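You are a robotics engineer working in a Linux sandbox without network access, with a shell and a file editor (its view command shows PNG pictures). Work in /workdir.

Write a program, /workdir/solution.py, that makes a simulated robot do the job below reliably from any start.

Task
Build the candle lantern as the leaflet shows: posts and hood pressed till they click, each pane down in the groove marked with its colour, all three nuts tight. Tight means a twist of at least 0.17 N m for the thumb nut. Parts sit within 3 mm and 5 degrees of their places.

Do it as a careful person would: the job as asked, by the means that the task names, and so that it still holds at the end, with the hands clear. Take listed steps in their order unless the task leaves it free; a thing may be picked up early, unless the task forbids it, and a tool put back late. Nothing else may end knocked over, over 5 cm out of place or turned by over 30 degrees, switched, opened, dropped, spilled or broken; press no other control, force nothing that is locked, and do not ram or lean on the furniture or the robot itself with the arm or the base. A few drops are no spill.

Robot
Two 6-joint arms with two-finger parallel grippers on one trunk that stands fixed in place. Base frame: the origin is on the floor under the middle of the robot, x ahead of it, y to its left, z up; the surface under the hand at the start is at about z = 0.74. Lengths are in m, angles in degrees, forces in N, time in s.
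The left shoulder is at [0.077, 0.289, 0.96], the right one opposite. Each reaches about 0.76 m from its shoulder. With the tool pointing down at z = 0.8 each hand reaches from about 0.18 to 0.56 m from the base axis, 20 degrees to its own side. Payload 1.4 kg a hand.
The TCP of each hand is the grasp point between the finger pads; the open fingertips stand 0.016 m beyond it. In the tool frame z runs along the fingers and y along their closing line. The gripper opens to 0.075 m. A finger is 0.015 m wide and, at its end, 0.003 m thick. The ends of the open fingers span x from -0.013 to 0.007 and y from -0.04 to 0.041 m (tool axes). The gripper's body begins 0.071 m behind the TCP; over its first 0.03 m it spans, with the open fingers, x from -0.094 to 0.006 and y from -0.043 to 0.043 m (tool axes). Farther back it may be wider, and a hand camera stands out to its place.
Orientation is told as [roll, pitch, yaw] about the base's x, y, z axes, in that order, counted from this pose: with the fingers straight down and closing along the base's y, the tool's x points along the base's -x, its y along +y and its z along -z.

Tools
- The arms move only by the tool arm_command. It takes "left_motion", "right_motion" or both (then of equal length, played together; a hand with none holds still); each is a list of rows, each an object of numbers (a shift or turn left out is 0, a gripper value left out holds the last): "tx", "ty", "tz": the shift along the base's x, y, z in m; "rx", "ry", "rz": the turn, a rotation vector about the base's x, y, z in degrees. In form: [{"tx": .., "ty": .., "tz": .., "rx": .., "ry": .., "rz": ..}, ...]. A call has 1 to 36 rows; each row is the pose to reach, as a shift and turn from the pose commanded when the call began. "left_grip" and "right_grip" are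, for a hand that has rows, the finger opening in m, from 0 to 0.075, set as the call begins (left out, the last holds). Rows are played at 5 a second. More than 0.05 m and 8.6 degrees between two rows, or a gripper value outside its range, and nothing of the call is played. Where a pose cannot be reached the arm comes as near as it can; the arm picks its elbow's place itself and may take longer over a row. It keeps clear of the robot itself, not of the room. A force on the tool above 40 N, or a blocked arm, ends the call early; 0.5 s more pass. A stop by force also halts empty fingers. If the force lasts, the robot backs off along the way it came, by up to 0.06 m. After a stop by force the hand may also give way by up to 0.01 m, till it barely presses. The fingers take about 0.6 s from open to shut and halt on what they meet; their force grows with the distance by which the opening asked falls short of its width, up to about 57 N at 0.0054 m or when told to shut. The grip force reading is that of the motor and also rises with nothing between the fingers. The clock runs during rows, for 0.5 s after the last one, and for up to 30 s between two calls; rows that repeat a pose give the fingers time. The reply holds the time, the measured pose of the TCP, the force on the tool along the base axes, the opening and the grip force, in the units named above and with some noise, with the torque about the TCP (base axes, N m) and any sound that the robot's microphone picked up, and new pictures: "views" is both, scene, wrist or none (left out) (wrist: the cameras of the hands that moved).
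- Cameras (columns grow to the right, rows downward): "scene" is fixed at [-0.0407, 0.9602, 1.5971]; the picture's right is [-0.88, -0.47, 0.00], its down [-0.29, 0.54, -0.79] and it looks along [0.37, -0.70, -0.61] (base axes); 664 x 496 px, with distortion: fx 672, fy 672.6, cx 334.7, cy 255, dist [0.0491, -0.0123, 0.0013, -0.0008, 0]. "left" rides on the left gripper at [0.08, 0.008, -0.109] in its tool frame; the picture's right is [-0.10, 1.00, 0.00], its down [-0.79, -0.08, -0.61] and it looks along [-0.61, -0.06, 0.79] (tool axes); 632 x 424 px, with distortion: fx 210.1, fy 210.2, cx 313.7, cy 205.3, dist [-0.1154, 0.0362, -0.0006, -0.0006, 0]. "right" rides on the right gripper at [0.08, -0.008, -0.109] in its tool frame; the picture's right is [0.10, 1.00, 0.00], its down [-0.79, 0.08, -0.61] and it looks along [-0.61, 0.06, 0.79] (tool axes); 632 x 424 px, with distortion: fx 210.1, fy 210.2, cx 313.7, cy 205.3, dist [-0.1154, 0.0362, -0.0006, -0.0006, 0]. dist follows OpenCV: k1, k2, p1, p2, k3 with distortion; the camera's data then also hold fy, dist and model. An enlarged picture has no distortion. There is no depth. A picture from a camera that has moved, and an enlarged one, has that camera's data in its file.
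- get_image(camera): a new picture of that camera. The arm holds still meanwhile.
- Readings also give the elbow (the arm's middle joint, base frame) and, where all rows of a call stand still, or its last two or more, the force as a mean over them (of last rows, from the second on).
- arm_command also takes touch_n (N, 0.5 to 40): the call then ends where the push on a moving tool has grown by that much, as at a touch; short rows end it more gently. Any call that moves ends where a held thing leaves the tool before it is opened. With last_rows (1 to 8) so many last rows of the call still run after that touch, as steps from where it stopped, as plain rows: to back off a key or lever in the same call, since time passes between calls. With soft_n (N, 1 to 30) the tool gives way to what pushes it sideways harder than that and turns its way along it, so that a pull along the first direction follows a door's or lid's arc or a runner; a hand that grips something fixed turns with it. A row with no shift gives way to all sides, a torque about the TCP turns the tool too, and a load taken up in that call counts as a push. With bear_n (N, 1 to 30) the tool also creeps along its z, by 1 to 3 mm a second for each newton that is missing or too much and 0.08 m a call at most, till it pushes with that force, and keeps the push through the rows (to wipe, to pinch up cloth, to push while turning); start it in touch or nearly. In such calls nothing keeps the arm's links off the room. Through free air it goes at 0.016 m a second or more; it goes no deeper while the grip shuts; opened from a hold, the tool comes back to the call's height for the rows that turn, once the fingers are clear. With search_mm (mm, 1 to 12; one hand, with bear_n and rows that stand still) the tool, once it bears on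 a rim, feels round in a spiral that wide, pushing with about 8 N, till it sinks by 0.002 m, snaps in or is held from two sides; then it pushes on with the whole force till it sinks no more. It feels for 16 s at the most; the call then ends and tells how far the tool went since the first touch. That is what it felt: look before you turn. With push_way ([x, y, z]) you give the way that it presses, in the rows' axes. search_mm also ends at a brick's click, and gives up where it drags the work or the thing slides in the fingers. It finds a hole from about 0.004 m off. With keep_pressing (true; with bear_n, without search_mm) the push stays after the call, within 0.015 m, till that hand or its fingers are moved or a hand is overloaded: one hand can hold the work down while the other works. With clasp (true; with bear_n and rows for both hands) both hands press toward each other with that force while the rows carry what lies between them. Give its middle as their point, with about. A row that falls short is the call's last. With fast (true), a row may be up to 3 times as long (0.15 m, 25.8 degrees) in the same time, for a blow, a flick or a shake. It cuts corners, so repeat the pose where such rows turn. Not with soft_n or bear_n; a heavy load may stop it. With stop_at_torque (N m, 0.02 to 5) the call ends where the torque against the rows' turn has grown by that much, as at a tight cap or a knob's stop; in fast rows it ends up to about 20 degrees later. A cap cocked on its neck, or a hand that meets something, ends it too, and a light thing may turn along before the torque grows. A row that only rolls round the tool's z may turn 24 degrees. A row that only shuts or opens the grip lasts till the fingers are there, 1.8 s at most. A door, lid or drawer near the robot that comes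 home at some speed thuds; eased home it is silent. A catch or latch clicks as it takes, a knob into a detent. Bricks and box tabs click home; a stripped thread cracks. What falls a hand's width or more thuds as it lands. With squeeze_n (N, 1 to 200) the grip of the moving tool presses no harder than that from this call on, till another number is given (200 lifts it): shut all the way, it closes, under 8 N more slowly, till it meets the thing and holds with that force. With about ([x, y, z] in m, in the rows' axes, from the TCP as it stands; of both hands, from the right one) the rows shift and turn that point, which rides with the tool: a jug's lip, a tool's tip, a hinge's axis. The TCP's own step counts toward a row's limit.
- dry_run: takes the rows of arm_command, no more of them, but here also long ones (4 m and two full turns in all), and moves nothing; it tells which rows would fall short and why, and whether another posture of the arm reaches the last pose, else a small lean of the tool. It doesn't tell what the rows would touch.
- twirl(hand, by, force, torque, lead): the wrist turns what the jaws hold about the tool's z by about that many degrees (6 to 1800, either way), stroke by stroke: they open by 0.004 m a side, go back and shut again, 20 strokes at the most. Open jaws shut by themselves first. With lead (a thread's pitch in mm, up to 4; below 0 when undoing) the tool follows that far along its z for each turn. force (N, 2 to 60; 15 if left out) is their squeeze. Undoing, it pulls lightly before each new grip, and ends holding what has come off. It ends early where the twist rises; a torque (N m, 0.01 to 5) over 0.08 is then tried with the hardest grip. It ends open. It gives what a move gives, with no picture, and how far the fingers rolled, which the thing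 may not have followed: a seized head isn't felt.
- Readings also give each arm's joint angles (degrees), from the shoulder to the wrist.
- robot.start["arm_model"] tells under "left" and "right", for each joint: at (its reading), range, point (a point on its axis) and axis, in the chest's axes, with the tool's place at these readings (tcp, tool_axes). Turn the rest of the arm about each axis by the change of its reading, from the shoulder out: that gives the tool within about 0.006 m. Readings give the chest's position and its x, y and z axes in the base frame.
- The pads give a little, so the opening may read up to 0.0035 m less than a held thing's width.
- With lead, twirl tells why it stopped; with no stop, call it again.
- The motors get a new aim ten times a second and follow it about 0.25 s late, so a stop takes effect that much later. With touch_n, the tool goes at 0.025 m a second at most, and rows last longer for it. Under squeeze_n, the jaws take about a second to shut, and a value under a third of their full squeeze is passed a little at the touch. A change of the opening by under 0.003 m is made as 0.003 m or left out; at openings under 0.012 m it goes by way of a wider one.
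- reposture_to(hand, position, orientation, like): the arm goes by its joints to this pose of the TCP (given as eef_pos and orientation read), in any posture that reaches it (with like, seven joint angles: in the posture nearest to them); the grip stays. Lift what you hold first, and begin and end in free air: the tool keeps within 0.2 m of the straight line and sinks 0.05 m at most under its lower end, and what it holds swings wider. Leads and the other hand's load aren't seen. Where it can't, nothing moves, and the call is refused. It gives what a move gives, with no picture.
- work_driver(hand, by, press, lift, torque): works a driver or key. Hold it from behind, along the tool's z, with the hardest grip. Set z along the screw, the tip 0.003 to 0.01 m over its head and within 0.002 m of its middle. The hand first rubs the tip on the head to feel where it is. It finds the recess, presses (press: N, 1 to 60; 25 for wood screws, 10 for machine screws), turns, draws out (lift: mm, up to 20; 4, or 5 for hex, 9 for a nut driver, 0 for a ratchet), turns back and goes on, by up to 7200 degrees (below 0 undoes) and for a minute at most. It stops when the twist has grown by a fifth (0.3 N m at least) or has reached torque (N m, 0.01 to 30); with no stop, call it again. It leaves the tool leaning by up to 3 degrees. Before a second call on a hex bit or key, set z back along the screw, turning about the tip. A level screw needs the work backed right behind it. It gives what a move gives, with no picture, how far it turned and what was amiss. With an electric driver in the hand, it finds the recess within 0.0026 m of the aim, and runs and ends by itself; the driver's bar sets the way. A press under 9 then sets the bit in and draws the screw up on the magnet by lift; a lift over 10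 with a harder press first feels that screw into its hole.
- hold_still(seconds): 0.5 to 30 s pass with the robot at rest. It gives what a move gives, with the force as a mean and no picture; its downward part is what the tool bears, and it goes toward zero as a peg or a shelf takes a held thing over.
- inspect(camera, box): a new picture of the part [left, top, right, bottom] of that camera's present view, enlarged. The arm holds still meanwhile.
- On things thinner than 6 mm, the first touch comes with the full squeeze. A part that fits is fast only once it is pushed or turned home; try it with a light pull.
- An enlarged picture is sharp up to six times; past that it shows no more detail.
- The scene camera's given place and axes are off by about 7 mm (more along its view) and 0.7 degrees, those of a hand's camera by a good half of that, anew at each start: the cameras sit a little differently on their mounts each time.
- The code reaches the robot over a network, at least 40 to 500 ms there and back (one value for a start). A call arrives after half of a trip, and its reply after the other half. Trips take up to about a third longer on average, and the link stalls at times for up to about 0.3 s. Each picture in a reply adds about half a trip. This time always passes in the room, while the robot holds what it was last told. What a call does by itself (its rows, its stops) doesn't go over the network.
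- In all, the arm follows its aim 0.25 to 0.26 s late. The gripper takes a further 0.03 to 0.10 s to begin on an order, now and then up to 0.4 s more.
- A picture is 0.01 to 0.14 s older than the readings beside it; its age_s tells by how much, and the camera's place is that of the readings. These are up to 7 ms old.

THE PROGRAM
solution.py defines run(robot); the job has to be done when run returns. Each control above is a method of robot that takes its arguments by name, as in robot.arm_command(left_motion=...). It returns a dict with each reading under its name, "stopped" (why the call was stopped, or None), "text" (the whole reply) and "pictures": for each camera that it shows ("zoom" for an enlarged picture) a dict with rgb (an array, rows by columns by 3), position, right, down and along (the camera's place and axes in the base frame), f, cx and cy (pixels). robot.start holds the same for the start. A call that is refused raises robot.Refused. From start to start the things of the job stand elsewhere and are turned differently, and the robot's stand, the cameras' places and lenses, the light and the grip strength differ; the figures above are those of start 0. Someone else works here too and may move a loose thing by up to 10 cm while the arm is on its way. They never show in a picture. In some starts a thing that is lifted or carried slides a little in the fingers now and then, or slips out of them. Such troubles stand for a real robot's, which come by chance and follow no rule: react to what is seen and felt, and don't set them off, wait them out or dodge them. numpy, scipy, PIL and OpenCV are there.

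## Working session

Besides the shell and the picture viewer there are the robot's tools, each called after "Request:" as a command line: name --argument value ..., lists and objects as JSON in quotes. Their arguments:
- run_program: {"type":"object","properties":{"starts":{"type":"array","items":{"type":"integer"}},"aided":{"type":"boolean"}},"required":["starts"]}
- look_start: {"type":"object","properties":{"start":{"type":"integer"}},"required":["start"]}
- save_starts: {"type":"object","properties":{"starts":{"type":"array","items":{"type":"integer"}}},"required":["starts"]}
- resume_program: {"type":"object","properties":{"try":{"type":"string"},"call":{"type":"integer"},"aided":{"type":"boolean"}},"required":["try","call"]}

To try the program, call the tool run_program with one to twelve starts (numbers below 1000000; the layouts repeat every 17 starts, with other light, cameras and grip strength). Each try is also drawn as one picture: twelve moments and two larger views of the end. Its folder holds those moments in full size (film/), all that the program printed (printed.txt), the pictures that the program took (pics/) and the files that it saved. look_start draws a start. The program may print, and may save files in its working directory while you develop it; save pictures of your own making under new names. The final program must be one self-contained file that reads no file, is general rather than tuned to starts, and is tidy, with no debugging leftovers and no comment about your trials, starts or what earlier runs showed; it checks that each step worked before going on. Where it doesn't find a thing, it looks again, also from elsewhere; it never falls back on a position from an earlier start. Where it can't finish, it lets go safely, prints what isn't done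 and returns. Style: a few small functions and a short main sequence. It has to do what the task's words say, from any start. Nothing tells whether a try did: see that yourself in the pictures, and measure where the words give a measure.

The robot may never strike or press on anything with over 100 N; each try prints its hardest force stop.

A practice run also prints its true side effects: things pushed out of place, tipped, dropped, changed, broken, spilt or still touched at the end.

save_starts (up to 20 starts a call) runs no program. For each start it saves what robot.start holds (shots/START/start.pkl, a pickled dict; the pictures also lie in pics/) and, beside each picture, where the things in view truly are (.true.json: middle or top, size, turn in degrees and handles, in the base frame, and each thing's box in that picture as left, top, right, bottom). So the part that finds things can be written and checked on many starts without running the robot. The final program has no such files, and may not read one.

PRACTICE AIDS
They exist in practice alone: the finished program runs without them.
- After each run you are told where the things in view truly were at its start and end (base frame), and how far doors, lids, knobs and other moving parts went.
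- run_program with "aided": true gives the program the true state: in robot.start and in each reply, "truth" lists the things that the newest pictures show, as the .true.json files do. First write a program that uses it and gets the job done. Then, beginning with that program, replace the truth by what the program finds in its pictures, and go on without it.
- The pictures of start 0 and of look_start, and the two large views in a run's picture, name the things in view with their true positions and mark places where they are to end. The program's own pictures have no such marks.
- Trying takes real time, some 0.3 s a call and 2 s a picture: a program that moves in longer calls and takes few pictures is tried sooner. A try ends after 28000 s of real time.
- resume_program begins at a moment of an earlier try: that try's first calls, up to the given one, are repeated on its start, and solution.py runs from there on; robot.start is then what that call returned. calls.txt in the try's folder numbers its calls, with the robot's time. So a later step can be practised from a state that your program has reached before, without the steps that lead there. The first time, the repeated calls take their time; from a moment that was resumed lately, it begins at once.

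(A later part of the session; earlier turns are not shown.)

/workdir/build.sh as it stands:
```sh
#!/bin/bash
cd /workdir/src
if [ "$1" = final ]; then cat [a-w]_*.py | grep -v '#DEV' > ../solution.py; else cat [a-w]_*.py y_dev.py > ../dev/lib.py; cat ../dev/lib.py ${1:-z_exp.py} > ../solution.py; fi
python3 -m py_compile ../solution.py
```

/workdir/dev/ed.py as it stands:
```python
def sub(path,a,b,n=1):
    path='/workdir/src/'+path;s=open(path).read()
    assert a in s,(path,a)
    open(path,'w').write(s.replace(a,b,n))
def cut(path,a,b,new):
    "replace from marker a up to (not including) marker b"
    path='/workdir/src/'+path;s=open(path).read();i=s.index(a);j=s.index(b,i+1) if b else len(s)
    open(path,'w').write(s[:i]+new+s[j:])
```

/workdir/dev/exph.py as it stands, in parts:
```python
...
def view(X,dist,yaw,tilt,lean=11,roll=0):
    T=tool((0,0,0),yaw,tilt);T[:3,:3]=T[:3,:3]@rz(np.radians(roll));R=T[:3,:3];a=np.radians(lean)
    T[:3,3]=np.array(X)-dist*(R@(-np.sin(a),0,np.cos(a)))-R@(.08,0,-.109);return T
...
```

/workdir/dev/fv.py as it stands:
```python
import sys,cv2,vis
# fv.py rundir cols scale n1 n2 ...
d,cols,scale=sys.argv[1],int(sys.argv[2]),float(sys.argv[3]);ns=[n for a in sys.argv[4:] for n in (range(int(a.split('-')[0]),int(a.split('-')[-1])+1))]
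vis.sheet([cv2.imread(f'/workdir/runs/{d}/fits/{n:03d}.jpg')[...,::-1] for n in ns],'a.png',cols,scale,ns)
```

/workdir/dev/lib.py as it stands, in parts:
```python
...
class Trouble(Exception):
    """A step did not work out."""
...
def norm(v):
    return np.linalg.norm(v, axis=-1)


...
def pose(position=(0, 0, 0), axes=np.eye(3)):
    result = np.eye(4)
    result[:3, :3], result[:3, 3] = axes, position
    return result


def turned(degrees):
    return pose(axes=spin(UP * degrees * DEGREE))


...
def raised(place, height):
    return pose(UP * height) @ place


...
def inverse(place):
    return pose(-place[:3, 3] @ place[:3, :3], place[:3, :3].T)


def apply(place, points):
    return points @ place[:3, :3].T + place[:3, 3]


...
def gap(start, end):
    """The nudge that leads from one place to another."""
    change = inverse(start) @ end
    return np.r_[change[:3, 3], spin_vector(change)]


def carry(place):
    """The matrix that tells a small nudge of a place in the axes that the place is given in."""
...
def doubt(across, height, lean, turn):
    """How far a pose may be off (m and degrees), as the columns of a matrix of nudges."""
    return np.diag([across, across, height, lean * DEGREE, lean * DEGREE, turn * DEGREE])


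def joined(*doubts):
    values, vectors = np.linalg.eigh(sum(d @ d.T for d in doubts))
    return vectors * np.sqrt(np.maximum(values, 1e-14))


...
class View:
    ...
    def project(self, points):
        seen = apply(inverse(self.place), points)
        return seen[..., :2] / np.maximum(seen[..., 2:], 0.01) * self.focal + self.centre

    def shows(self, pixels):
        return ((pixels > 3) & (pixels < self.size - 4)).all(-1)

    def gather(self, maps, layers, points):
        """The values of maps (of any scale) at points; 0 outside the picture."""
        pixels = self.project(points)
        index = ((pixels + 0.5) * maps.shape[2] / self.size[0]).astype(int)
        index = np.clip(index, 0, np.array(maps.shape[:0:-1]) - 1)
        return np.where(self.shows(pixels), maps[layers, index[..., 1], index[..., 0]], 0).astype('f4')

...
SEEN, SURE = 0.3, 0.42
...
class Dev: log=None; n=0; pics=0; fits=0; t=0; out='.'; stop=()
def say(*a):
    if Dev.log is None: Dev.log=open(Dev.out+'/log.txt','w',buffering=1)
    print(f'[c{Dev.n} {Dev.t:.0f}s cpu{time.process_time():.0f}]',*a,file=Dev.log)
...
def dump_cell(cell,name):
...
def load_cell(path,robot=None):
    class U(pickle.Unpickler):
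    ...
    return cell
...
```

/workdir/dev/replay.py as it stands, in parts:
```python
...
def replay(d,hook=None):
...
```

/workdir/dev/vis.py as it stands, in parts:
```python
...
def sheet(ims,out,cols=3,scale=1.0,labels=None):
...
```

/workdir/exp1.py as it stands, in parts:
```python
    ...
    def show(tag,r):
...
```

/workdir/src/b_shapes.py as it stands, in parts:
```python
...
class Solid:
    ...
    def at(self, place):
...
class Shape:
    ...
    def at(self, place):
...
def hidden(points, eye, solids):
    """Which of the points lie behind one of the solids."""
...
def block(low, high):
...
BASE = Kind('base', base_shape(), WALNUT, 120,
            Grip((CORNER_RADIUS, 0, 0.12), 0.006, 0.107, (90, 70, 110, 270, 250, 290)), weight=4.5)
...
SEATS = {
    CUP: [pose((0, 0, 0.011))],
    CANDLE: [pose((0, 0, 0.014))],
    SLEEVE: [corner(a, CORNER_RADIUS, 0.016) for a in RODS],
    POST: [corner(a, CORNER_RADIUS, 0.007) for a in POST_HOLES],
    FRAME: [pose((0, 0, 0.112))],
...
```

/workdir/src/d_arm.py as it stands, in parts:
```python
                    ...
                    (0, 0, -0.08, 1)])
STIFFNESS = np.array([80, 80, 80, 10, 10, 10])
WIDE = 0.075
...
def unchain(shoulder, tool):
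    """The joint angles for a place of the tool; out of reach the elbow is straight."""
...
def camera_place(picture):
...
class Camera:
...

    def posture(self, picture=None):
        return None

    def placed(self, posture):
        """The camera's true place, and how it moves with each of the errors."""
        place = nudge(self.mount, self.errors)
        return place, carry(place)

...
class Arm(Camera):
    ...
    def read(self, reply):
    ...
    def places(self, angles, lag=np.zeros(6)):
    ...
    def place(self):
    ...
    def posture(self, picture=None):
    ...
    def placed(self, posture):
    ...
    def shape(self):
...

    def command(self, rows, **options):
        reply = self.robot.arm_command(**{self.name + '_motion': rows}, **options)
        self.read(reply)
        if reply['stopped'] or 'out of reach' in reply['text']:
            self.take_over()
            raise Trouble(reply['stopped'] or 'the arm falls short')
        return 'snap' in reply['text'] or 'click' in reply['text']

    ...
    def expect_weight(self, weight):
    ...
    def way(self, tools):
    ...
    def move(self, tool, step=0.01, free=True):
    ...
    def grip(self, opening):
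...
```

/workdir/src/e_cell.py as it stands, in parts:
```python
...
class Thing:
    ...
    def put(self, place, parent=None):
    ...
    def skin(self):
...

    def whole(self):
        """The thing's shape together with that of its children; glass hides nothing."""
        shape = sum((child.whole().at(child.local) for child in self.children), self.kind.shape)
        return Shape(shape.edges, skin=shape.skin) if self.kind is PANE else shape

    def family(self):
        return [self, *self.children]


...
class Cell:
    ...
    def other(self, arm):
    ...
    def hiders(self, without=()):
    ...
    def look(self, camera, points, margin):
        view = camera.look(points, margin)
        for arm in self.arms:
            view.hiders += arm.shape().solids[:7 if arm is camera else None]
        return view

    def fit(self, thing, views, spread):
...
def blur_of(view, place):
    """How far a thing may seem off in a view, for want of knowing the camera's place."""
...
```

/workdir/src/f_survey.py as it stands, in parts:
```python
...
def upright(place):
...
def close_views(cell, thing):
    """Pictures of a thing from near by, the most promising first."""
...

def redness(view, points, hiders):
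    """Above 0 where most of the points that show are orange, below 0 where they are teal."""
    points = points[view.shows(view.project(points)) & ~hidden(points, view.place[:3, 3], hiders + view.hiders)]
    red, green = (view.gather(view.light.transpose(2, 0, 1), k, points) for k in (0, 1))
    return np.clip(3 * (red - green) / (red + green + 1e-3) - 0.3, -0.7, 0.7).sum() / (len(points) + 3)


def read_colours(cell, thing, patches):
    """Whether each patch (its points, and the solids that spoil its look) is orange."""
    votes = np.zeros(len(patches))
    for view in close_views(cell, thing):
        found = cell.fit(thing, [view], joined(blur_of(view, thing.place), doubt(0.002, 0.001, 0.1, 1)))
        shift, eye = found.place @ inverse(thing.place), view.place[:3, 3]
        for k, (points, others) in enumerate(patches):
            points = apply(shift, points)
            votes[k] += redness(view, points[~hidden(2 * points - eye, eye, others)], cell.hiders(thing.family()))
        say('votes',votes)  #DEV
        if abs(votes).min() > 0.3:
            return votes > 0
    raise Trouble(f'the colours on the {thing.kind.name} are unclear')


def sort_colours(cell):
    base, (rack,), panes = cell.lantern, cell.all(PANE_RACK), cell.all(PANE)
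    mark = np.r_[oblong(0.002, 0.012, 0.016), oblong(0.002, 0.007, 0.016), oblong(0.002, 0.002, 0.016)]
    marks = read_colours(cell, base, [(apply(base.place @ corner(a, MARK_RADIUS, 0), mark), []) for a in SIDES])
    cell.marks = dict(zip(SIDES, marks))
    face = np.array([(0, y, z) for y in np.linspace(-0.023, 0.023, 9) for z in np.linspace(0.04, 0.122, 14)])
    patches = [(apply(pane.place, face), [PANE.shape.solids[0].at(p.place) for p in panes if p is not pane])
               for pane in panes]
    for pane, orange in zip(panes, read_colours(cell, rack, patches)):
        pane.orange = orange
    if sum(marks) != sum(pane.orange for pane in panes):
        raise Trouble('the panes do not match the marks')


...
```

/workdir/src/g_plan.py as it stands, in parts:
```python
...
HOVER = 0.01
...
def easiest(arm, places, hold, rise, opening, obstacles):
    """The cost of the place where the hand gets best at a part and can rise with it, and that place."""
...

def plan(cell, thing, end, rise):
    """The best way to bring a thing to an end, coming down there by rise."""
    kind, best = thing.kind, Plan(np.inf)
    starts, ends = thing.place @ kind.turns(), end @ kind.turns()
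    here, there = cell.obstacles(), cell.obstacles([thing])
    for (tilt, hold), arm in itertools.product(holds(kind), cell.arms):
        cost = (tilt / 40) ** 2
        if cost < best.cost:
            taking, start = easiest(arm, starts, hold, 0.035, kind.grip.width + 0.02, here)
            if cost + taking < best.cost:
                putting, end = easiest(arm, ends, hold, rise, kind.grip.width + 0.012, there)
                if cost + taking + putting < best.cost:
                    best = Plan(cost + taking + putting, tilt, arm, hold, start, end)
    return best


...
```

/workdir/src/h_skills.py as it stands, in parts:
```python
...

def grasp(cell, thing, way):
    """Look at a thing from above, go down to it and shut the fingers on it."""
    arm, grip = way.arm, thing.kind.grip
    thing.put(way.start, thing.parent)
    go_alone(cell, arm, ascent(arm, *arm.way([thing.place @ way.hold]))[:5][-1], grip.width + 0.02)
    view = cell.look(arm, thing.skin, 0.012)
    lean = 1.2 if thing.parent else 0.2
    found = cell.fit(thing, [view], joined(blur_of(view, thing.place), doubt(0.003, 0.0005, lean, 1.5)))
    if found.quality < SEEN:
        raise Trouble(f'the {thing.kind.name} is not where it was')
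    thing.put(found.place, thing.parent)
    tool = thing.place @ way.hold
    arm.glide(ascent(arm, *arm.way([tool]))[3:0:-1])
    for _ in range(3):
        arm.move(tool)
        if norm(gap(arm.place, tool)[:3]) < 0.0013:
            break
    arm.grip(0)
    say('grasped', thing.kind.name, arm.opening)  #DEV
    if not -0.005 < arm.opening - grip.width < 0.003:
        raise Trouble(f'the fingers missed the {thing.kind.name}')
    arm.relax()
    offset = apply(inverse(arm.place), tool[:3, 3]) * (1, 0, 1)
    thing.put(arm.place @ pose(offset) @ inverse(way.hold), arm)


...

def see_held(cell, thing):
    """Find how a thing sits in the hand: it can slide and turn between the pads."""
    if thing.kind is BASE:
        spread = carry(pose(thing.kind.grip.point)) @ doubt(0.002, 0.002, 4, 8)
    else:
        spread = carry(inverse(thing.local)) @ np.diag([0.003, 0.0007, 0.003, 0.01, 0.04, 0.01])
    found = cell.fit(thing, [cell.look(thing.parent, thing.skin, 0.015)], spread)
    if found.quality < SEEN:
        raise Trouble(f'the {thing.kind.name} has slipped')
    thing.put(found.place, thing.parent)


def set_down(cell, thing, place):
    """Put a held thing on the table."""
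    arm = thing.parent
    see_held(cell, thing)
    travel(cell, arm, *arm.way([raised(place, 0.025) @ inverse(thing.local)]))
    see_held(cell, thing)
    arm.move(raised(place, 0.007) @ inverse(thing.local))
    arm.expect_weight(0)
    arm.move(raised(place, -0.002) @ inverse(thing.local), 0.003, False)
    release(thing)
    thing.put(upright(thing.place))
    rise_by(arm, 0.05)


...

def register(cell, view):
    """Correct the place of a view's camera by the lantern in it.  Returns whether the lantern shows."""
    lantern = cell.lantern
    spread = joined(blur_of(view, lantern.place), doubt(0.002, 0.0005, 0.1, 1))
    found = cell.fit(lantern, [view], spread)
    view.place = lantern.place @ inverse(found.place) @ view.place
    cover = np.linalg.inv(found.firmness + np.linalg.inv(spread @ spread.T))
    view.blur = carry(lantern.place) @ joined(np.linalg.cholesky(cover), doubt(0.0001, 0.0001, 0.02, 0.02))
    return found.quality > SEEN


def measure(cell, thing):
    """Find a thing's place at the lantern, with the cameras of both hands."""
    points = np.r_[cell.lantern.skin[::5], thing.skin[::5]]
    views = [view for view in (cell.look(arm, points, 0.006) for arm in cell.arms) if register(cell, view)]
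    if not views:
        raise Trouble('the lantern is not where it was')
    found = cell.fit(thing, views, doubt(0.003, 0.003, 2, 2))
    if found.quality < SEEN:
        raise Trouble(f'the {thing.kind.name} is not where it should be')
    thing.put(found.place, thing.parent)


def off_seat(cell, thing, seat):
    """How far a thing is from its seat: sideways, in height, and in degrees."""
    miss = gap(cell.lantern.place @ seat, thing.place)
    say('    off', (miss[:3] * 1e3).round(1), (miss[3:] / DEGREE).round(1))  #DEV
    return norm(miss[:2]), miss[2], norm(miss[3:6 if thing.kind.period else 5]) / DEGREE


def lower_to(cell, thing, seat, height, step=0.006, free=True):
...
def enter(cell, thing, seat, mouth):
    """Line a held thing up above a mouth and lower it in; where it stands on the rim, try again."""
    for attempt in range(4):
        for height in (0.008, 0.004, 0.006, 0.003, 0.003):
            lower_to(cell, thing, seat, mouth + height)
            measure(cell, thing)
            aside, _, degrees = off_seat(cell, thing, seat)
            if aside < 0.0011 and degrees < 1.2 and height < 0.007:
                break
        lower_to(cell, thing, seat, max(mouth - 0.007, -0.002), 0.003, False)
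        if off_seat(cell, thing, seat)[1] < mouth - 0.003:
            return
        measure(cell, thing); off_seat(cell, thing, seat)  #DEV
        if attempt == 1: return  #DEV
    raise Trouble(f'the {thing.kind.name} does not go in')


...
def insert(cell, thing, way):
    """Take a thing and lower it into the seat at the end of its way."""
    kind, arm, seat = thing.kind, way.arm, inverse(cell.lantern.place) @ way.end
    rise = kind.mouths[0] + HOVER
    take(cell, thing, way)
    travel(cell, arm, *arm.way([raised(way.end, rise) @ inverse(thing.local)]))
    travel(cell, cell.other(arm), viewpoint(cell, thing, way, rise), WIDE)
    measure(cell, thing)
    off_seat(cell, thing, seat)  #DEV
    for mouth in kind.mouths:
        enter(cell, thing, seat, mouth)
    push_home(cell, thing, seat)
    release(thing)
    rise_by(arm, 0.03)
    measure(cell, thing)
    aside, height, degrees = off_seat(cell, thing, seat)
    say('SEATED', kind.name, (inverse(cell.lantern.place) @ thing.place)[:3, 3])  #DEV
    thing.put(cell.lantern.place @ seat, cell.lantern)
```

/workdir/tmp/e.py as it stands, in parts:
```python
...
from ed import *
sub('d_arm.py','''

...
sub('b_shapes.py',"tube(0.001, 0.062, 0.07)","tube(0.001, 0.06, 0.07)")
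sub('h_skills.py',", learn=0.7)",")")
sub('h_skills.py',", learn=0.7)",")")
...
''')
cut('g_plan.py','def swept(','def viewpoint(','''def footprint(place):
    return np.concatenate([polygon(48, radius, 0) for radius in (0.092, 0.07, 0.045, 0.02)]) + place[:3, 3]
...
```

```bash
cd /workdir/dev && python3 - <<'E'
from ed import *
cut('e_cell.py','    def whole(self):','    def family','''    def whole(self):
        """The thing's shape together with that of its children."""
        return sum((child.whole().at(child.local) for child in self.children), self.kind.shape)

''')
cut('d_arm.py','    def posture(self, picture=None):\n        angles = unchain','    def placed(self, posture):\n        places','''    def posture(self, picture=None):
        if picture:
            self.angles = unchain(self.shoulder, camera_place(picture) @ inverse(self.mount))
        return self.angles, self.aim - self.angles

''')
cut('h_skills.py','def see_held','def set_down','''def looseness(thing):
    """How far a held thing may have slid and turned between the pads."""
    if thing.kind is BASE:
        return carry(pose(thing.kind.grip.point)) @ doubt(0.002, 0.002, 4, 8)
    return carry(inverse(thing.local)) @ np.diag([0.003, 0.0004, 0.003, 0.006, 0.04, 0.006])


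def see_held(cell, thing):
    found = cell.fit(thing, [cell.look(thing.parent, thing.skin, 0.015)], looseness(thing))
    if found.quality < SEEN:
        raise Trouble(f'the {thing.kind.name} has slipped')
    thing.put(found.place, thing.parent)


''')
cut('h_skills.py','def register','def off_seat','''def register(cell, view, leads):
    """Make the lantern and a view of it agree, by moving the lantern if the view leads, else the view."""
    lantern = cell.lantern
    spread = joined(blur_of(view, lantern.place), doubt(0.002, 0.001, 0.2, 1))
    found = cell.fit(lantern, [view], spread)
    if found.quality < SEEN:
        return False
    if leads:
        lantern.put(found.place)
    view.place = lantern.place @ inverse(found.place) @ view.place
    cover = np.linalg.inv(found.firmness + np.linalg.inv(spread @ spread.T))
    view.blur = carry(lantern.place) @ joined(np.linalg.cholesky(cover), doubt(0.0001, 0.0001, 0.02, 0.02))
    return True


def measure(cell, arm, thing):
    """Find a thing's place at the lantern with both hands' cameras, in the frame of the working arm."""
    points = np.r_[cell.lantern.skin[::5], thing.skin[::5]]
    views = [cell.look(camera, points, 0.006) for camera in (arm, cell.other(arm))]
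    views = [view for view in views if register(cell, view, view.camera is arm)]
    if not views:
        raise Trouble('the lantern is not where it was')
    spread = doubt(0.003, 0.003, 2, 2)
    if thing.parent is views[0].camera:
        spread = joined(looseness(thing), carry(inverse(thing.place)) @ views[0].blur)
    found = cell.fit(thing, views, spread)
    if found.quality < SEEN:
        raise Trouble(f'the {thing.kind.name} is not where it should be')
    thing.put(found.place, thing.parent)


''')
s=open('../src/h_skills.py').read().replace('            measure(cell, thing)','            measure(cell, thing.parent, thing)').replace('        measure(cell, thing); off','        measure(cell, thing.parent, thing); off').replace('    measure(cell, thing)\n','    measure(cell, arm, thing)\n')
open('../src/h_skills.py','w').write(s)
E
cd .. && ./build.sh && cd dev && cat > p3.py <<'E'
import replay,cv2,numpy as np,vis,sys,copy,lib
lib.Dev.out='/workdir/tmp/rp2';import os;os.makedirs(lib.Dev.out,exist_ok=True)
def hook(m):
    meas=m.measure;st={}
    def measure(cell,thing):
        if thing.kind is not m.PANE: return meas(cell,thing)
        if 'local' not in st: st['local']=thing.local.copy()
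        look=cell.look;vs=[];m.dump_cell(cell,'x')
        def lk(*a):
            v=look(*a);vs.append(copy.copy(v));return v
        cell.look=lk;meas(cell,thing);del cell.look
        c=lib.load_cell('/workdir/tmp/rp/x.cell');t=c.things[cell.things.index(thing)]
        held=isinstance(t.parent,lib.Arm)
        if held: t.local=st['local']
        for v,a in zip(vs,c.arms): v.camera=a;a.angles=v.posture[0];v.maps={}
        c.look=lambda cam,*a: vs[c.arms.index(cam)]
        lib.measure(c,c.arms[0],t)
        if held: st['local']=t.local
        seat=min([c.lantern.place@s@m.turned(a) for s in m.SEATS[m.PANE] for a in (0,180)],key=lambda s:m.norm(m.gap(s,t.place)*(10,10,0,1,1,1)))
        g=m.gap(seat,t.place);print(m.Dev.n,lib.Dev.fits,(g[:3]*1e3).round(1),(g[3:]/m.DEGREE).round(1))
    m.measure=measure
m=replay.replay('016_start3',hook)
E
time python3 p3.py; grep pane ../tmp/rp2/log.txt
```

```text
412 3 [ -1.3   1.5 127.9] [ 0.1 -0.1  0. ]
415 6 [  2.8  -0.8 128. ] [0.  0.3 2.6]
418 9 [  1.5  -2.9 122.3] [-0.4 -0.3  0.8]
421 12 [  3.6  -2.7 124.2] [-0.4 -0.8  1.9]
424 15 [  0.3  -0.4 121.6] [-0.1  0.5  2.8]
427 18 [  1.4  -0.5 122.3] [-0.1 -0.1  3.8]
431 21 [-0.2 -2.3 26.6] [-1.4 -0.1  2.5]
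434 24 [-1.1 -0.3 22.6] [-0.2  0.2  2.3]
437 27 [-1.2 -0.1 21.8] [-0.1  0.2  2.2]
440 30 [-0.8 -0.2 20.8] [0.  0.1 2. ]
443 33 [-0.7 -0.3 20. ] [ 0.  -0.1  1.9]
446 36 [-0.1  0.  11.8] [ 0.3 -0.3  2. ]
449 39 [-1.3 -1.1 12.4] [-0.4  0.2  2. ]
452 42 [-3.7 -0.9 14.5] [-0.1  1.6  2. ]
455 45 [-3.6 -0.9 15.2] [-0.   1.6  1.9]
458 48 [-2.8 -0.8 15.3] [0.1 1.2 2. ]
461 51 [-2.9 -0.8 15.5] [0.1 1.3 1.9]
464 54 [-3.5 -0.5 10.4] [0.3 1.8 1.6]
471 57 [-6.6  1.2  7.3] [ 1.   2.6 -1.2]
):
  File "sol", line 1791, in run
  File "sol", line 1697, in build
  File "sol", line 1690, in install
  File "sol", line 1603, in insert
  File "sol", line 1073, in travel
sol.Trouble: no free way

[c0 0s cpu97]   fit#3 measure pane left+right q=0.56 at [0.3689 0.1372 0.8743] d [-0.3  0.  -0.4] [ 0.3 -0.2 -0.2]
[c0 0s cpu99]   fit#6 measure pane left+right q=0.55 at [0.37   0.1326 0.8745] d [-0.1 -0.1 -0.3] [-0.   0.  -0.1]
[c0 0s cpu100]   fit#9 measure pane left+right q=0.58 at [0.3676 0.1327 0.8684] d [-0.1 -0.4  1.4] [-0.3  0.   0.3]
[c0 0s cpu102]   fit#12 measure pane left+right q=0.53 at [0.3693 0.1315 0.8705] d [ 0.1  0.3 -2.6] [ 0.   0.1 -0. ]
[c0 0s cpu103]   fit#15 measure pane left+right q=0.54 at [0.3687 0.1349 0.868 ] d [-0.1 -0.3  0. ] [ 0.  -0.1 -0. ]
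[c0 0s cpu105]   fit#18 measure pane left+right q=0.54 at [0.3694 0.134  0.8687] d [-0.  -0.1  1.9] [-0.2  0.1  0.1]
[c0 0s cpu106]   fit#21 measure pane left+right q=0.52 at [0.3671 0.135  0.7728] d [-3.1 -2.3 -0.5] [-1.5  1.6 -0.1]
[c0 0s cpu108]   fit#24 measure pane left+right q=0.55 at [0.3676 0.1357 0.769 ] d [-0.2 -0.1 -0.3] [-0.3  0.  -0.3]
[c0 0s cpu109]   fit#27 measure pane left+right q=0.55 at [0.3681 0.1367 0.768 ] d [-0.  -0.1 -0.1] [-0.1 -0.  -0.2]
[c0 0s cpu111]   fit#30 measure pane left+right q=0.55 at [0.3681 0.1358 0.7671] d [ 0.1 -0.4  0.4] [-0.1 -0.1 -0.1]
[c0 0s cpu112]   fit#33 measure pane left+right q=0.56 at [0.3684 0.136  0.7662] d [0.1 0.  0.2] [-0.  -0.1 -0.1]
[c0 0s cpu114]   fit#36 measure pane left+right q=0.55 at [0.3692 0.137  0.7577] d [ 0.1  0.1 -0.1] [ 0.2 -0.1 -0.1]
[c0 0s cpu115]   fit#39 measure pane left+right q=0.57 at [0.366  0.1361 0.7604] d [-0.5 -0.5 -1.1] [-0.5  0.5 -0.1]
[c0 0s cpu116]   fit#42 measure pane left+right q=0.54 at [0.3649 0.138  0.7627] d [0.4 0.2 1.8] [ 0.2 -0.2 -0. ]
[c0 0s cpu118]   fit#45 measure pane left+right q=0.54 at [0.3657 0.1388 0.7637] d [ 0.2 -0.2  0.2] [-0. -0. -0.]
[c0 0s cpu119]   fit#48 measure pane left+right q=0.54 at [0.3659 0.1379 0.7636] d [-0.1 -0.  -0. ] [ 0.1  0.  -0. ]
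[c0 0s cpu121]   fit#51 measure pane left+right q=0.53 at [0.3661 0.1386 0.7637] d [-0.1  0.1  0.3] [ 0.   0.1 -0.1]
[c0 0s cpu122]   fit#54 measure pane left+right q=0.57 at [0.3661 0.138  0.7569] d [ 0.1  0.6 -2. ] [ 0.5 -0.3 -0. ]
[c0 0s cpu124]   fit#57 measure pane left+right q=0.58 at [0.3652 0.1423 0.7536] d [-0.3  1.2  1.3] [0.8 0.1 2.6]
real	1m42.383s
user	2m3.799s
sys	0m0.827s
```

```bash
cd /workdir && ls runs | tr '\n' ' '; for r in $(ls -d runs/00[6-9]_* runs/01[0-2]_* | awk -F_ '!s[$1]++'); do echo $r; grep -A6 "^def park" $r/solution.py | head -8; done; cd dev; python3 - <<'E'
import cv2,vis
ims=[cv2.imread(f'/workdir/runs/016_start{s}/pics/{n}.png')[...,::-1] for s,n in ((3,'000_scene'),(3,'007_zoom'),(9,'007_zoom'),(12,'007_zoom'))]
vis.sheet(ims,'a.png',2,1)
E
```

```text
002_start3 003_start2 004_start10 004_start2 004_start3 004_start4 005_start2 005_start3 006_start2 007_start10 007_start3 007_start4 008_start3 008_start4 009_start3 009_start4 010_start13 011_start1 011_start9 012_start12 012_start9 013_start12 013_start5 013_start9 014_start9 016_start0 016_start12 016_start3 016_start9 runs/006_start2
runs/007_start10
runs/008_start3
runs/009_start3
runs/010_start13
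def park(cell, arm):
    travel(cell, arm, arm.solve(pointing((0.24, 0.47 * arm.side, 1.02), 35 * arm.side, 5)))


def gazing(point, distance, yaw, tilt, lean, roll=0):
    """The tool's place for its camera to see a point, lean degrees off the fingers' direction."""
    axes = (pointing((0, 0, 0), yaw, tilt) @ turned(roll))[:3, :3]
runs/011_start1
def park(cell, arm):
    tool = pointing((0.24, 0.47 * arm.side, 1.02), 35 * arm.side, 5)
    if norm(gap(arm.place, tool)[:3]) > 0.04:
        travel(cell, arm, arm.solve(tool))


def gazing(point, distance, yaw, tilt, lean, roll=0):
runs/012_start12
def park(cell, arm):
    tool = pointing((0.24, 0.47 * arm.side, 1.02), 35 * arm.side, 5)
    if norm(gap(arm.place, tool)[:3]) > 0.04:
        travel(cell, arm, arm.solve(tool))


def gazing(point, distance, yaw, tilt, lean, roll=0):
```

View /workdir/tmp/a.png

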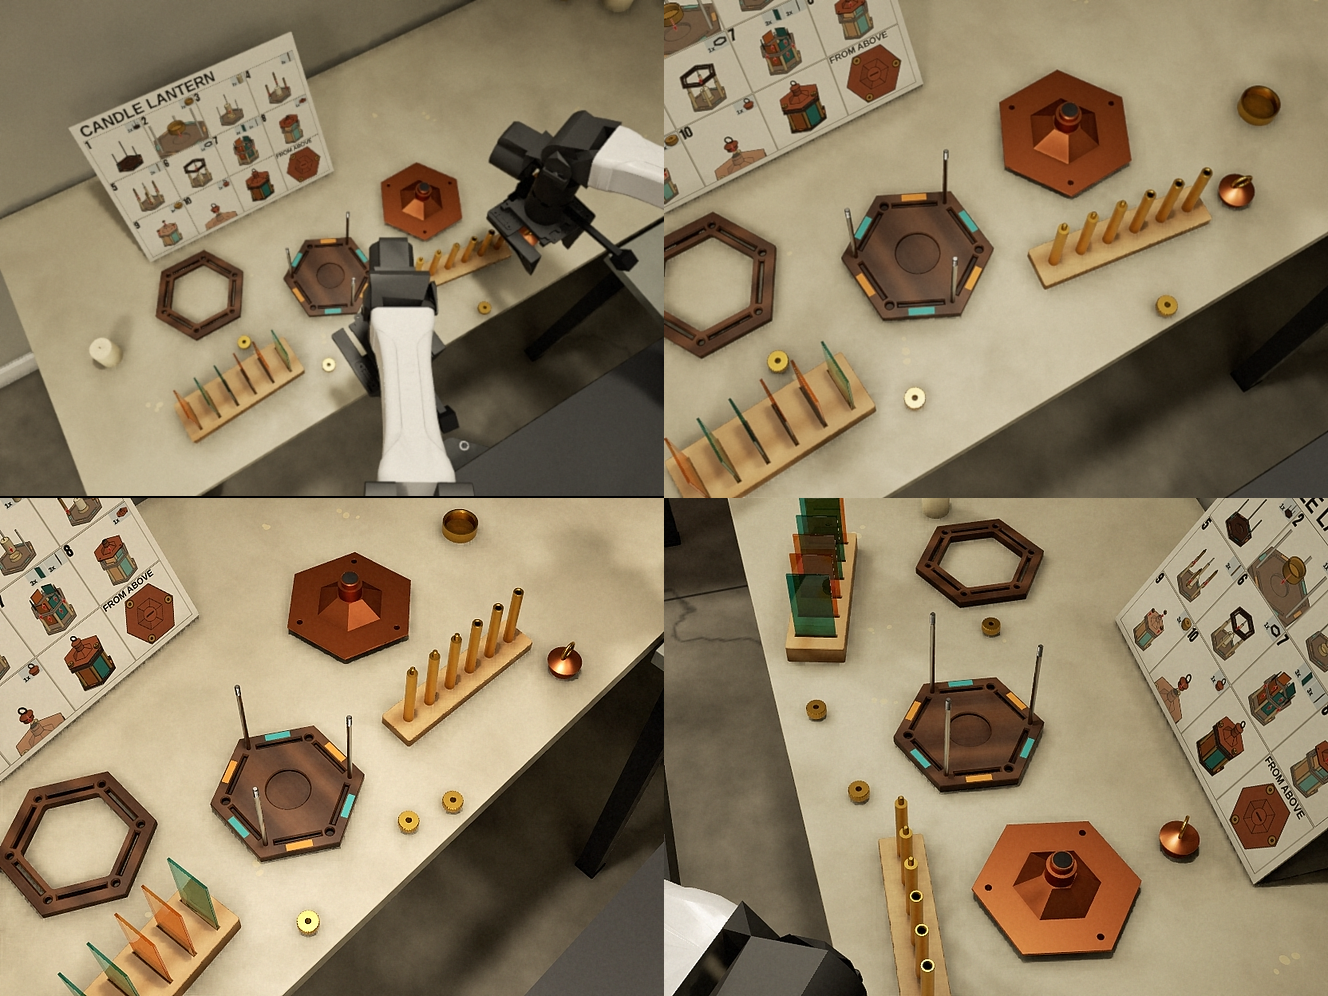

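```bash
cd /workdir/dev && python3 - <<'E'
from ed import *
sub('d_arm.py','''STIFFNESS =''','''LIMBS = (block((-0.045, -0.045, 0), (0.045, 0.045, 0.3)), block((-0.04, -0.045, 0.01), (0.29, 0.045, 0.11)),
         block((-0.045, -0.06, -0.12), (0.075, 0.06, 0.04)))
STIFFNESS =''')
sub('d_arm.py','''    def command(self''','''    def limbs(self):
        return [limb.solids[0].at(place) for limb, place in zip(LIMBS, self.places(self.angles)[1:])]

    def command(self''')
sub('e_cell.py','''            view.hiders += arm.shape().solids[:7 if arm is camera else None]''','''            view.hiders += arm.shape().solids[:7] if arm is camera else arm.shape().solids + arm.limbs()''')
cut('f_survey.py','def redness','def sort_colours','''def redness(view, points, hiders):
    """How much red exceeds green at those of the points that show."""
    points = points[view.shows(view.project(points)) & ~hidden(points, view.place[:3, 3], hiders + view.hiders)]
    red, green = (view.gather(view.light.transpose(2, 0, 1), k, points) for k in (0, 1))
    return (red - green) / (red + green + 1e-3)


def read_colours(cell, thing, patches):
    """Which three of six patches (points, and the solids that spoil their look) are orange."""
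    samples = [[] for _ in patches]
    for view in close_views(cell, thing):
        found = cell.fit(thing, [view], joined(blur_of(view, thing.place), doubt(0.002, 0.001, 0.1, 1)))
        shift, eye = found.place @ inverse(thing.place), view.place[:3, 3]
        for sample, (points, others) in zip(samples, patches):
            points = apply(shift, points)
            sample.extend(redness(view, points[~hidden(2 * points - eye, eye, others)], cell.hiders(thing.family())))
        if min(map(len, samples)) >= 10:
            levels = np.array([np.median(sample) for sample in samples])
            say('levels',levels)  #DEV
            if np.diff(np.sort(levels))[2] > 0.12:
                return levels > np.median(levels)
    raise Trouble(f'the colours on the {thing.kind.name} are unclear')


''')
sub('f_survey.py','''    if sum(marks) != sum(pane.orange for pane in panes):
        raise Trouble('the panes do not match the marks')
''','')
sub('g_plan.py','''def plan(cell, thing, end, rise):''','''def lift_for(thing):
    """How far a thing must go straight up to come free."""
    return 0.034 if not thing.parent or thing.parent.kind is not BASE else thing.kind.mouths[0] + HOVER


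def plan(cell, thing, end, rise):''')
sub('g_plan.py','easiest(arm, starts, hold, 0.035,','easiest(arm, starts, hold, lift_for(thing),')
sub('h_skills.py','''    grasp(cell, thing, way)
    way.arm.expect_weight(thing.kind.weight)
    way.arm.move(raised(way.arm.place, 0.034), 0.006)''','''    lift = lift_for(thing)
    grasp(cell, thing, way)
    way.arm.expect_weight(thing.kind.weight)
    way.arm.move(raised(way.arm.place, lift), 0.006)''')
sub('h_skills.py','''            lower_to(cell, thing, seat, mouth + height)''','''            lower_to(cell, thing, seat, mouth + height, free=mouth == thing.kind.mouths[0])''')
sub('h_skills.py','''    thing.put(cell.lantern.place @ seat, cell.lantern)''','''    thing.put(cell.lantern.place @ seat, cell.lantern)
    cell.lantern.put(upright(cell.lantern.place))''')
E
cd .. && echo "016_start3 399" > tmp/resume.txt && ./build.sh
```

```text
(no output)
```

Request:
resume_program --try "016_start3" --call 399

```text
start 3: the program ran to its end; ended at 1225 s after 239 calls; force stops 0; side effects: lan pane1 is still touched; picture: runs/017_start3/film.png
truly, at the start (base frame, m): lantern base middle [0.575, 0.091, 0.815], turned -177.0 degrees; column sleeve middle [0.469, -0.15, 0.804], turned -98.0 degrees; column sleeve middle [0.464, -0.186, 0.804], turned -98.0 degrees; column sleeve middle [0.459, -0.221, 0.804], turned -98.0 degrees; candle cup middle [0.531, -0.392, 0.749], turned -41.0 degrees; lantern candle middle [0.645, 0.518, 0.775], turned 116.0 degrees; slotted frame middle [0.672, 0.326, 0.746], turned -90.0 degrees; orange pane middle [0.464, 0.428, 0.808], turned 3.0 degrees; teal pane middle [0.466, 0.392, 0.808], turned 3.0 degrees; orange pane middle [0.471, 0.284, 0.808], turned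 3.0 degrees; teal pane middle [0.467, 0.356, 0.808], turned 3.0 degrees; orange pane middle [0.469, 0.32, 0.808], turned 3.0 degrees; teal pane middle [0.473, 0.248, 0.808], turned 3.0 degrees; copper roof middle [0.626, -0.154, 0.773], turned -88.0 degrees; corner post middle [0.484, -0.043, 0.804], turned -98.0 degrees; thumb nut middle [0.542, 0.296, 0.747], turned 177.0 degrees
truly, at the end (base frame, m): lantern base middle [0.42, 0.096, 0.815], turned 162.0 degrees; column sleeve middle [0.435, 0.024, 0.804], turned -48.0 degrees; column sleeve middle [0.474, 0.146, 0.804], turned -63.0 degrees; column sleeve middle [0.349, 0.118, 0.804], turned -47.0 degrees; candle cup middle [0.42, 0.096, 0.76], turned 51.0 degrees; lantern candle middle [0.42, 0.095, 0.789], turned 82.0 degrees; slotted frame middle [0.42, 0.096, 0.858], turned -138.0 degrees; orange pane middle [0.357, 0.082, 0.937], turned -77.0 degrees; teal pane middle [0.467, 0.392, 0.808], turned 2.0 degrees; orange pane middle [0.463, 0.048, 0.811], turned 42.0 degrees; teal pane middle [0.4, 0.035, 0.811], turned -18.0 degrees; orange pane middle [0.439, 0.157, 0.811], turned -18.0 degrees; teal pane middle [0.482, 0.11, 0.811], turned -77.0 degrees; copper roof middle [0.626, -0.154, 0.773], turned -88.0 degrees; corner post middle [0.49, 0.073, 0.805], turned -78.0 degrees; thumb nut middle [0.542, 0.296, 0.747], turned 177.0 degrees
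^^^^^^^^^^^^^^^^^^^^^^^^^^^^^^^^^^^^^^^^^^^^^^^^^^^^^^^
  File "solution.py", line 781, in command
    raise Trouble(reply['stopped'] or 'the arm falls short')
<run_path>.Trouble: the arm falls short
```

```bash
cd /workdir; grep -v 'register\|glide' runs/017_start3/log.txt | cut -c1-150 | sed 's/ cpu[0-9]*//' | grep -v 'fit#.*measure' | head -170
```

```text
[c399 0s] PLAN pane inf 90
[c399 0s] travel right cost 0.00 rows 20 of 1
[c400 817s] travel left cost 0.04 rows 12 of 1
[c402 821s]   fit#1 grasp pane left q=0.47 at [0.4662 0.2784 0.746 ] d [ 0.3  2.  -0. ] [ 1.  -0.3 -3.7]
[c407 829s] grasped pane 0.0018
[c409 833s] travel left cost 0.45 rows 26 of 10
[c410 840s] travel right cost 0.00 rows 23 of 1
[c413 846s]     off [ -1.4  -0.5 128.2] [-0.5  0.1 -0.4]
[c416 849s]     off [ -1.6   2.2 124.4] [ 0.  -0.   0.3]
[c419 852s]     off [ -1.3   2.1 120.2] [-0.1 -0.   0.5]
[c422 855s]     off [ -1.5   2.3 124.2] [ 0.1 -0.1  0.5]
[c425 858s]     off [ -1.6   2.1 120.2] [-0.1 -0.   0.5]
[c428 861s]     off [  0.3   2.2 121.6] [ 0.  -0.1  0.1]
[c429 865s]     off [  1.1  -0.2 114.8] [ 0.  -0.7 -0. ]
[c431 865s]     off [  0.6   0.5 115.2] [ 0.2 -0.7  0. ]
[c434 868s]     off [  0.8   0.6 122.2] [ 0.  -0.1  0.2]
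[c437 871s]     off [  0.2   0.6 121.5] [-0.1  0.  -0.2]
[c438 874s]     off [ -0.5   0.3 109.7] [-0.   0.  -0.1]
[c441 879s]     off [-0.7  0.1 15.3] [-0.2  0.  -0.2]
[c444 882s]     off [-1.6  0.7 13.9] [0.  0.1 0.1]
[c447 885s]     off [-1.8  0.4 13.8] [-0.2  0.1 -0. ]
[c450 888s]     off [-0.5  0.7 15.2] [-0.  -0.  -0.1]
[c451 892s]     off [ 0.2 -0.5  3.9] [ 0.  -0.3  0. ]
[c452 893s]     off [-0.3  0.2  0.5] [ 0.  -0.   0.1]
[c453 895s]     off [-0.7  0.3  0.3] [-0.1 -0.   0.2]
[c458 899s]     off [-0.3  0.3 -4. ] [-0.2 -0.3 -0.3]
[c458 899s] SEATED pane [ 0.0556 -0.0325  0.003 ]
[c458 899s] WAY 1.8368579252233763 right 42
[c458 899s] travel left cost 0.00 rows 16 of 1
[c459 905s] travel right cost 0.00 rows 13 of 1
[c461 909s]   fit#44 grasp pane right q=0.55 at [0.3673 0.134  0.7465] d [-2.1 -2.9 -0.5] [ 0.5 -0.5  0.8]
[c466 917s] grasped pane 0.0018
[c468 924s] travel right cost 0.24 rows 16 of 11
[c469 929s] travel left cost 0.00 rows 17 of 1
[c472 934s]     off [ -1.7   4.7 123.6] [-1.   0.1 -0.1]
[c475 937s]     off [ -1.7  -1.2 129.1] [-0.6  0.   0.1]
[c478 940s]     off [ -1.5  -0.6 122.4] [-0.5 -0.   0.1]
[c481 943s]     off [ -2.4   0.2 123. ] [-0.2  0.1  0.3]
[c484 946s]     off [ -0.7   0.2 121. ] [-0.1 -0.2  0.1]
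[c485 950s]     off [ -0.1   1.  114.8] [ 0.3 -0.1  0.1]
[c487 950s]     off [ -1.    1.2 115.4] [ 0.4 -0.1  0.2]
[c490 954s]     off [ -0.9   0.2 128.8] [ 0.  -0.2  0.2]
[c493 957s]     off [ -1.1   1.6 118.8] [ 0.2 -0.1  0.2]
[c496 960s]     off [ -1.1  -0.2 122.2] [-0.1  0.   0.2]
[c499 963s]     off [ -0.9   1.7 122.1] [ 0.2 -0.   0.1]
[c502 966s]     off [ -1.2   0.8 122.2] [ 0.1  0.1 -0. ]
[c503 970s]     off [ -0.3   1.2 113.8] [ 0.1  0.1 -0.2]
[c506 975s]     off [ 0.4 -0.6 19.7] [0.2 0.  0.1]
[c509 978s]     off [-0.1  0.1  6.2] [-0.1 -0.1  0. ]
[c510 981s]     off [ 0.1 -0.1  1.1] [-0.1 -0.1 -0.1]
[c511 983s]     off [-0.4  0.2 -1.7] [ 0.  -0.1  0. ]
[c512 984s]     off [-1.2 -0.9 -5.2] [-0.1  0.1  0.1]
[c517 989s]     off [ -0.9  -0.2 -10.1] [ 0.2  0.8 -0.3]
[c517 989s] SEATED pane [-0.0547  0.0317 -0.0031]
[c517 989s] CHECKPOINT 517 pane
[c517 989s] PLAN pane 1.0625006332935685 26
[c517 989s] WAY 1.0625006332935685 left 26
[c517 989s] travel right cost 0.00 rows 22 of 1
[c518 996s] travel left cost 0.00 rows 12 of 1
[c520 1000s]   fit#87 grasp pane left q=0.64 at [0.4666 0.2423 0.7456] d [-0.7  1.9 -0.4] [ 1.4 -0.5 -1.5]
[c524 1007s] grasped pane 0.0018
[c526 1010s] travel left cost 0.57 rows 34 of 11
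[c527 1019s] travel right cost 0.12 rows 25 of 11
[c530 1027s]     off [ -1.2  -1.1 129.3] [-0.4  0.7  0. ]
[c533 1030s]     off [  1.7  -0.4 129.5] [-0.4 -0.1 -0.2]
[c536 1033s]     off [  2.1   1.3 116.7] [ 0.1  0.1 -0.3]
[c539 1037s]     off [  1.    1.7 123.2] [ 0.2  0.2 -0.1]
[c542 1040s]     off [  1.4   1.1 121.9] [ 0.1 -0.  -0.1]
[c545 1043s]     off [  2.7  -0.8 117.3] [-0.3 -0.5  0.1]
[c546 1046s]     off [  0.2   0.6 110.1] [-0.1 -0.1 -0. ]
[c549 1051s]     off [-0.5  0.4 20.3] [0.4 0.3 0. ]
[c552 1054s]     off [-0.6 -0.3 15.3] [ 0.1  0.2 -0. ]
[c553 1058s]     off [-1.2  0.8  4.4] [ 0.2  0.4 -0.2]
[c554 1060s]     off [-1.9  0.3  1.9] [0.3 0.4 0.2]
[c555 1061s]     off [-1.8  0.   1.6] [0.3 0.4 0.2]
[c560 1065s]     off [0.7 0.1 1.8] [-0.1 -0.5 -0.7]
[c560 1065s] SEATED pane [-0.0549 -0.0316  0.0088]
[c560 1065s] CHECKPOINT 560 pane
[c560 1065s] PLAN pane 0.6209584561450031 18
[c560 1065s] WAY 0.6209584561450031 left 18
[c560 1065s] travel right cost 0.00 rows 21 of 1
[c561 1073s] travel left cost 0.17 rows 15 of 1
[c563 1077s]   fit#115 grasp pane left q=0.76 at [0.4637 0.3495 0.7459] d [ 0.6  1.1 -0.1] [ 1.4  0.1 -1.5]
[c567 1084s] grasped pane 0.0018
[c569 1088s] travel left cost 0.51 rows 30 of 11
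[c570 1096s] travel right cost 0.00 rows 19 of 1
[c573 1101s]     off [ -1.4   0.2 126.1] [-0.4  0.3  0.4]
[c576 1104s]     off [ -1.   -0.1 125.3] [-0.1  0.1  0.4]
[c579 1108s]     off [ -0.4  -0.  121.8] [-0.1  0.1  0.1]
[c580 1111s]     off [ -0.6   0.  110.3] [-0.   0.2 -0. ]
[c583 1116s]     off [ 0.1 -0.3 17.8] [ 0.1 -0.2  0. ]
[c586 1119s]     off [-0.7  0.2 13.7] [-0.   0.   0.1]
[c587 1122s]     off [-0.9 -0.2  3.1] [ 0.1  0.  -0. ]
[c588 1124s]     off [-0.7  0.3  1.2] [ 0.2  0.  -0. ]
[c589 1126s]     off [-0.7 -0.3  1. ] [ 0.1  0.  -0. ]
[c594 1130s]     off [ 0.5 -0.   1. ] [-0.4 -1.7 -0.1]
[c594 1130s] SEATED pane [0.     0.0646 0.008 ]
[c594 1130s] CHECKPOINT 594 pane
[c594 1130s] PLAN pane 0.5619893637308542 18
[c594 1130s] WAY 0.5619893637308542 left 18
[c594 1130s] travel right cost 0.00 rows 19 of 1
[c595 1137s] travel left cost 0.00 rows 13 of 1
[c597 1141s]   fit#134 grasp pane left q=0.58 at [0.4643 0.3139 0.7459] d [-0.2  1.5 -0.1] [ 1.3  0.2 -1.5]
[c600 1146s] grasped pane 0.0018
[c602 1150s] travel left cost 0.44 rows 19 of 10
[c603 1155s] travel right cost 0.00 rows 20 of 1
[c606 1161s]     off [  1.4   0.5 128.8] [ 0.4 -0.   0.1]
[c609 1164s]     off [  1.3   1.  128.7] [0.4 0.  0.1]
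[c612 1167s]     off [  0.9  -0.2 122.2] [-0.   0.1 -0. ]
[c613 1171s]     off [  0.8  -0.4 109.4] [-0.2  0.2 -0.2]
[c616 1176s]     off [ 0.2 -0.7 15.4] [-0.3 -0.   0.1]
[c619 1179s]     off [ 0.6 -0.7  8.6] [-0.1 -0.2  0.1]
[c620 1182s]     off [-0.2  0.5  2.7] [ 0.1  0.1 -0.1]
[c621 1184s]     off [-0.6  0.6  2.5] [0.1 0.1 0. ]
[c622 1185s]     off [-0.4  0.2  2.4] [0. 0. 0.]
[c627 1190s]     off [-0.1 -0.1  2.4] [-0.1 -0.6 -0.2]
[c627 1190s] SEATED pane [ 0.0001 -0.0642  0.0094]
[c627 1190s] CHECKPOINT 627 pane
[c627 1190s] PLAN pane 0.664245676244192 18
[c627 1190s] WAY 0.664245676244192 left 18
[c627 1190s] travel right cost 0.00 rows 20 of 1
[c628 1196s] travel left cost 0.00 rows 13 of 1
[c630 1200s]   fit#153 grasp pane left q=0.64 at [0.4617 0.4212 0.7461] d [1.4 0.9 0.1] [ 1.5  0.5 -1.5]
[c633 1206s] grasped pane 0.0018
[c635 1209s] travel left cost 0.43 rows 25 of 10
[c636 1216s] travel right cost 0.47 rows 33 of 12
[c637 1224s]    TEXT ['right hand out of reach, approached as far as the arm can: row 28 (row 28: the arm would meet the other arm; short by 0.0
[c638 1225s] Traceback (most recent call last):
  File "solution.py", line 1813, in run
    build(cell)
    ~~~~~^^^^^^
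  File "solution.py", line 1719, in build
    install(cell, part_for(cell, kind, seat), seat)
    ~~~~~~~^^^^^^^^^^^^^^^^^^^^^^^^^^^^^^^^^^^^^^^^
  File "solution.py", line 1712, in install
    insert(cell, thing, way)
    ~~~~~~^^^^^^^^^^^^^^^^^^
  File "solution.py", line 1625, in insert
    travel(cell, cell.other(arm), viewpoint(cell, thing, way, rise), WIDE)
    ~~~~~~^^^^^^^^^^^^^^^^^^^^^^^^^^^^^^^^^^^^^^^^^^^^^^^^^^^^^^^^^^^^^^^^
  File "solution.py", line 1079, in travel
    ~~~~~~~~~^^^^^^^^^^^^^^^
    self.play(aims, opening)
    ~~~~~~~~~^^^^^^^^^^^^^^^
  File "solution.py", line 799, in play
    clicked |= self.command([dict(zip(('tx', 'ty', 'tz', 'rx', 'ry', 'rz'), r.tolist())) for r in rows],
               ~~~~~~~~~~~~^^^^^^^^^^^^^^^^^^^^^^^^^^^^^^^^^^^^^^^^^^^^^^^^^^^^^^^^^^^^^^^^^^^^^^^^^^^^^
                            **({} if opening is None else {self.name + '_grip': min(opening, WIDE)}))
                            ^^^^^^^^^^^^^^^^^^^^^^^^^^^^^^^^^^^^^^^^^^^^^^^^^^^^^^^^^^^^^^^^^^^^^^^^^
  File "solution.py", line 781, in command
    raise Trouble(reply['stopped'] or 'the arm falls short')
<run_path>.Trouble: the arm falls short
```

```bash
cd /workdir && grep TEXT runs/017_start3/log.txt | cut -c1-400; grep 'measure pane' runs/017_start3/log.txt | cut -c1-140 | awk '{print $4,$8,$0}' | sed 's/\[c.*at / /' | head -60 | cut -c1-100 | column -c 200; cd dev; python3 fv.py 017_start3 2 0.75 47 50 65 68 80 83 86 96
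```

```text
[c637 1224s cpu48]    TEXT ['right hand out of reach, approached as far as the arm can: row 28 (row 28: the arm would meet the other arm; short by 0.007 m and 0.0 degrees)']bash: column: command not found
```

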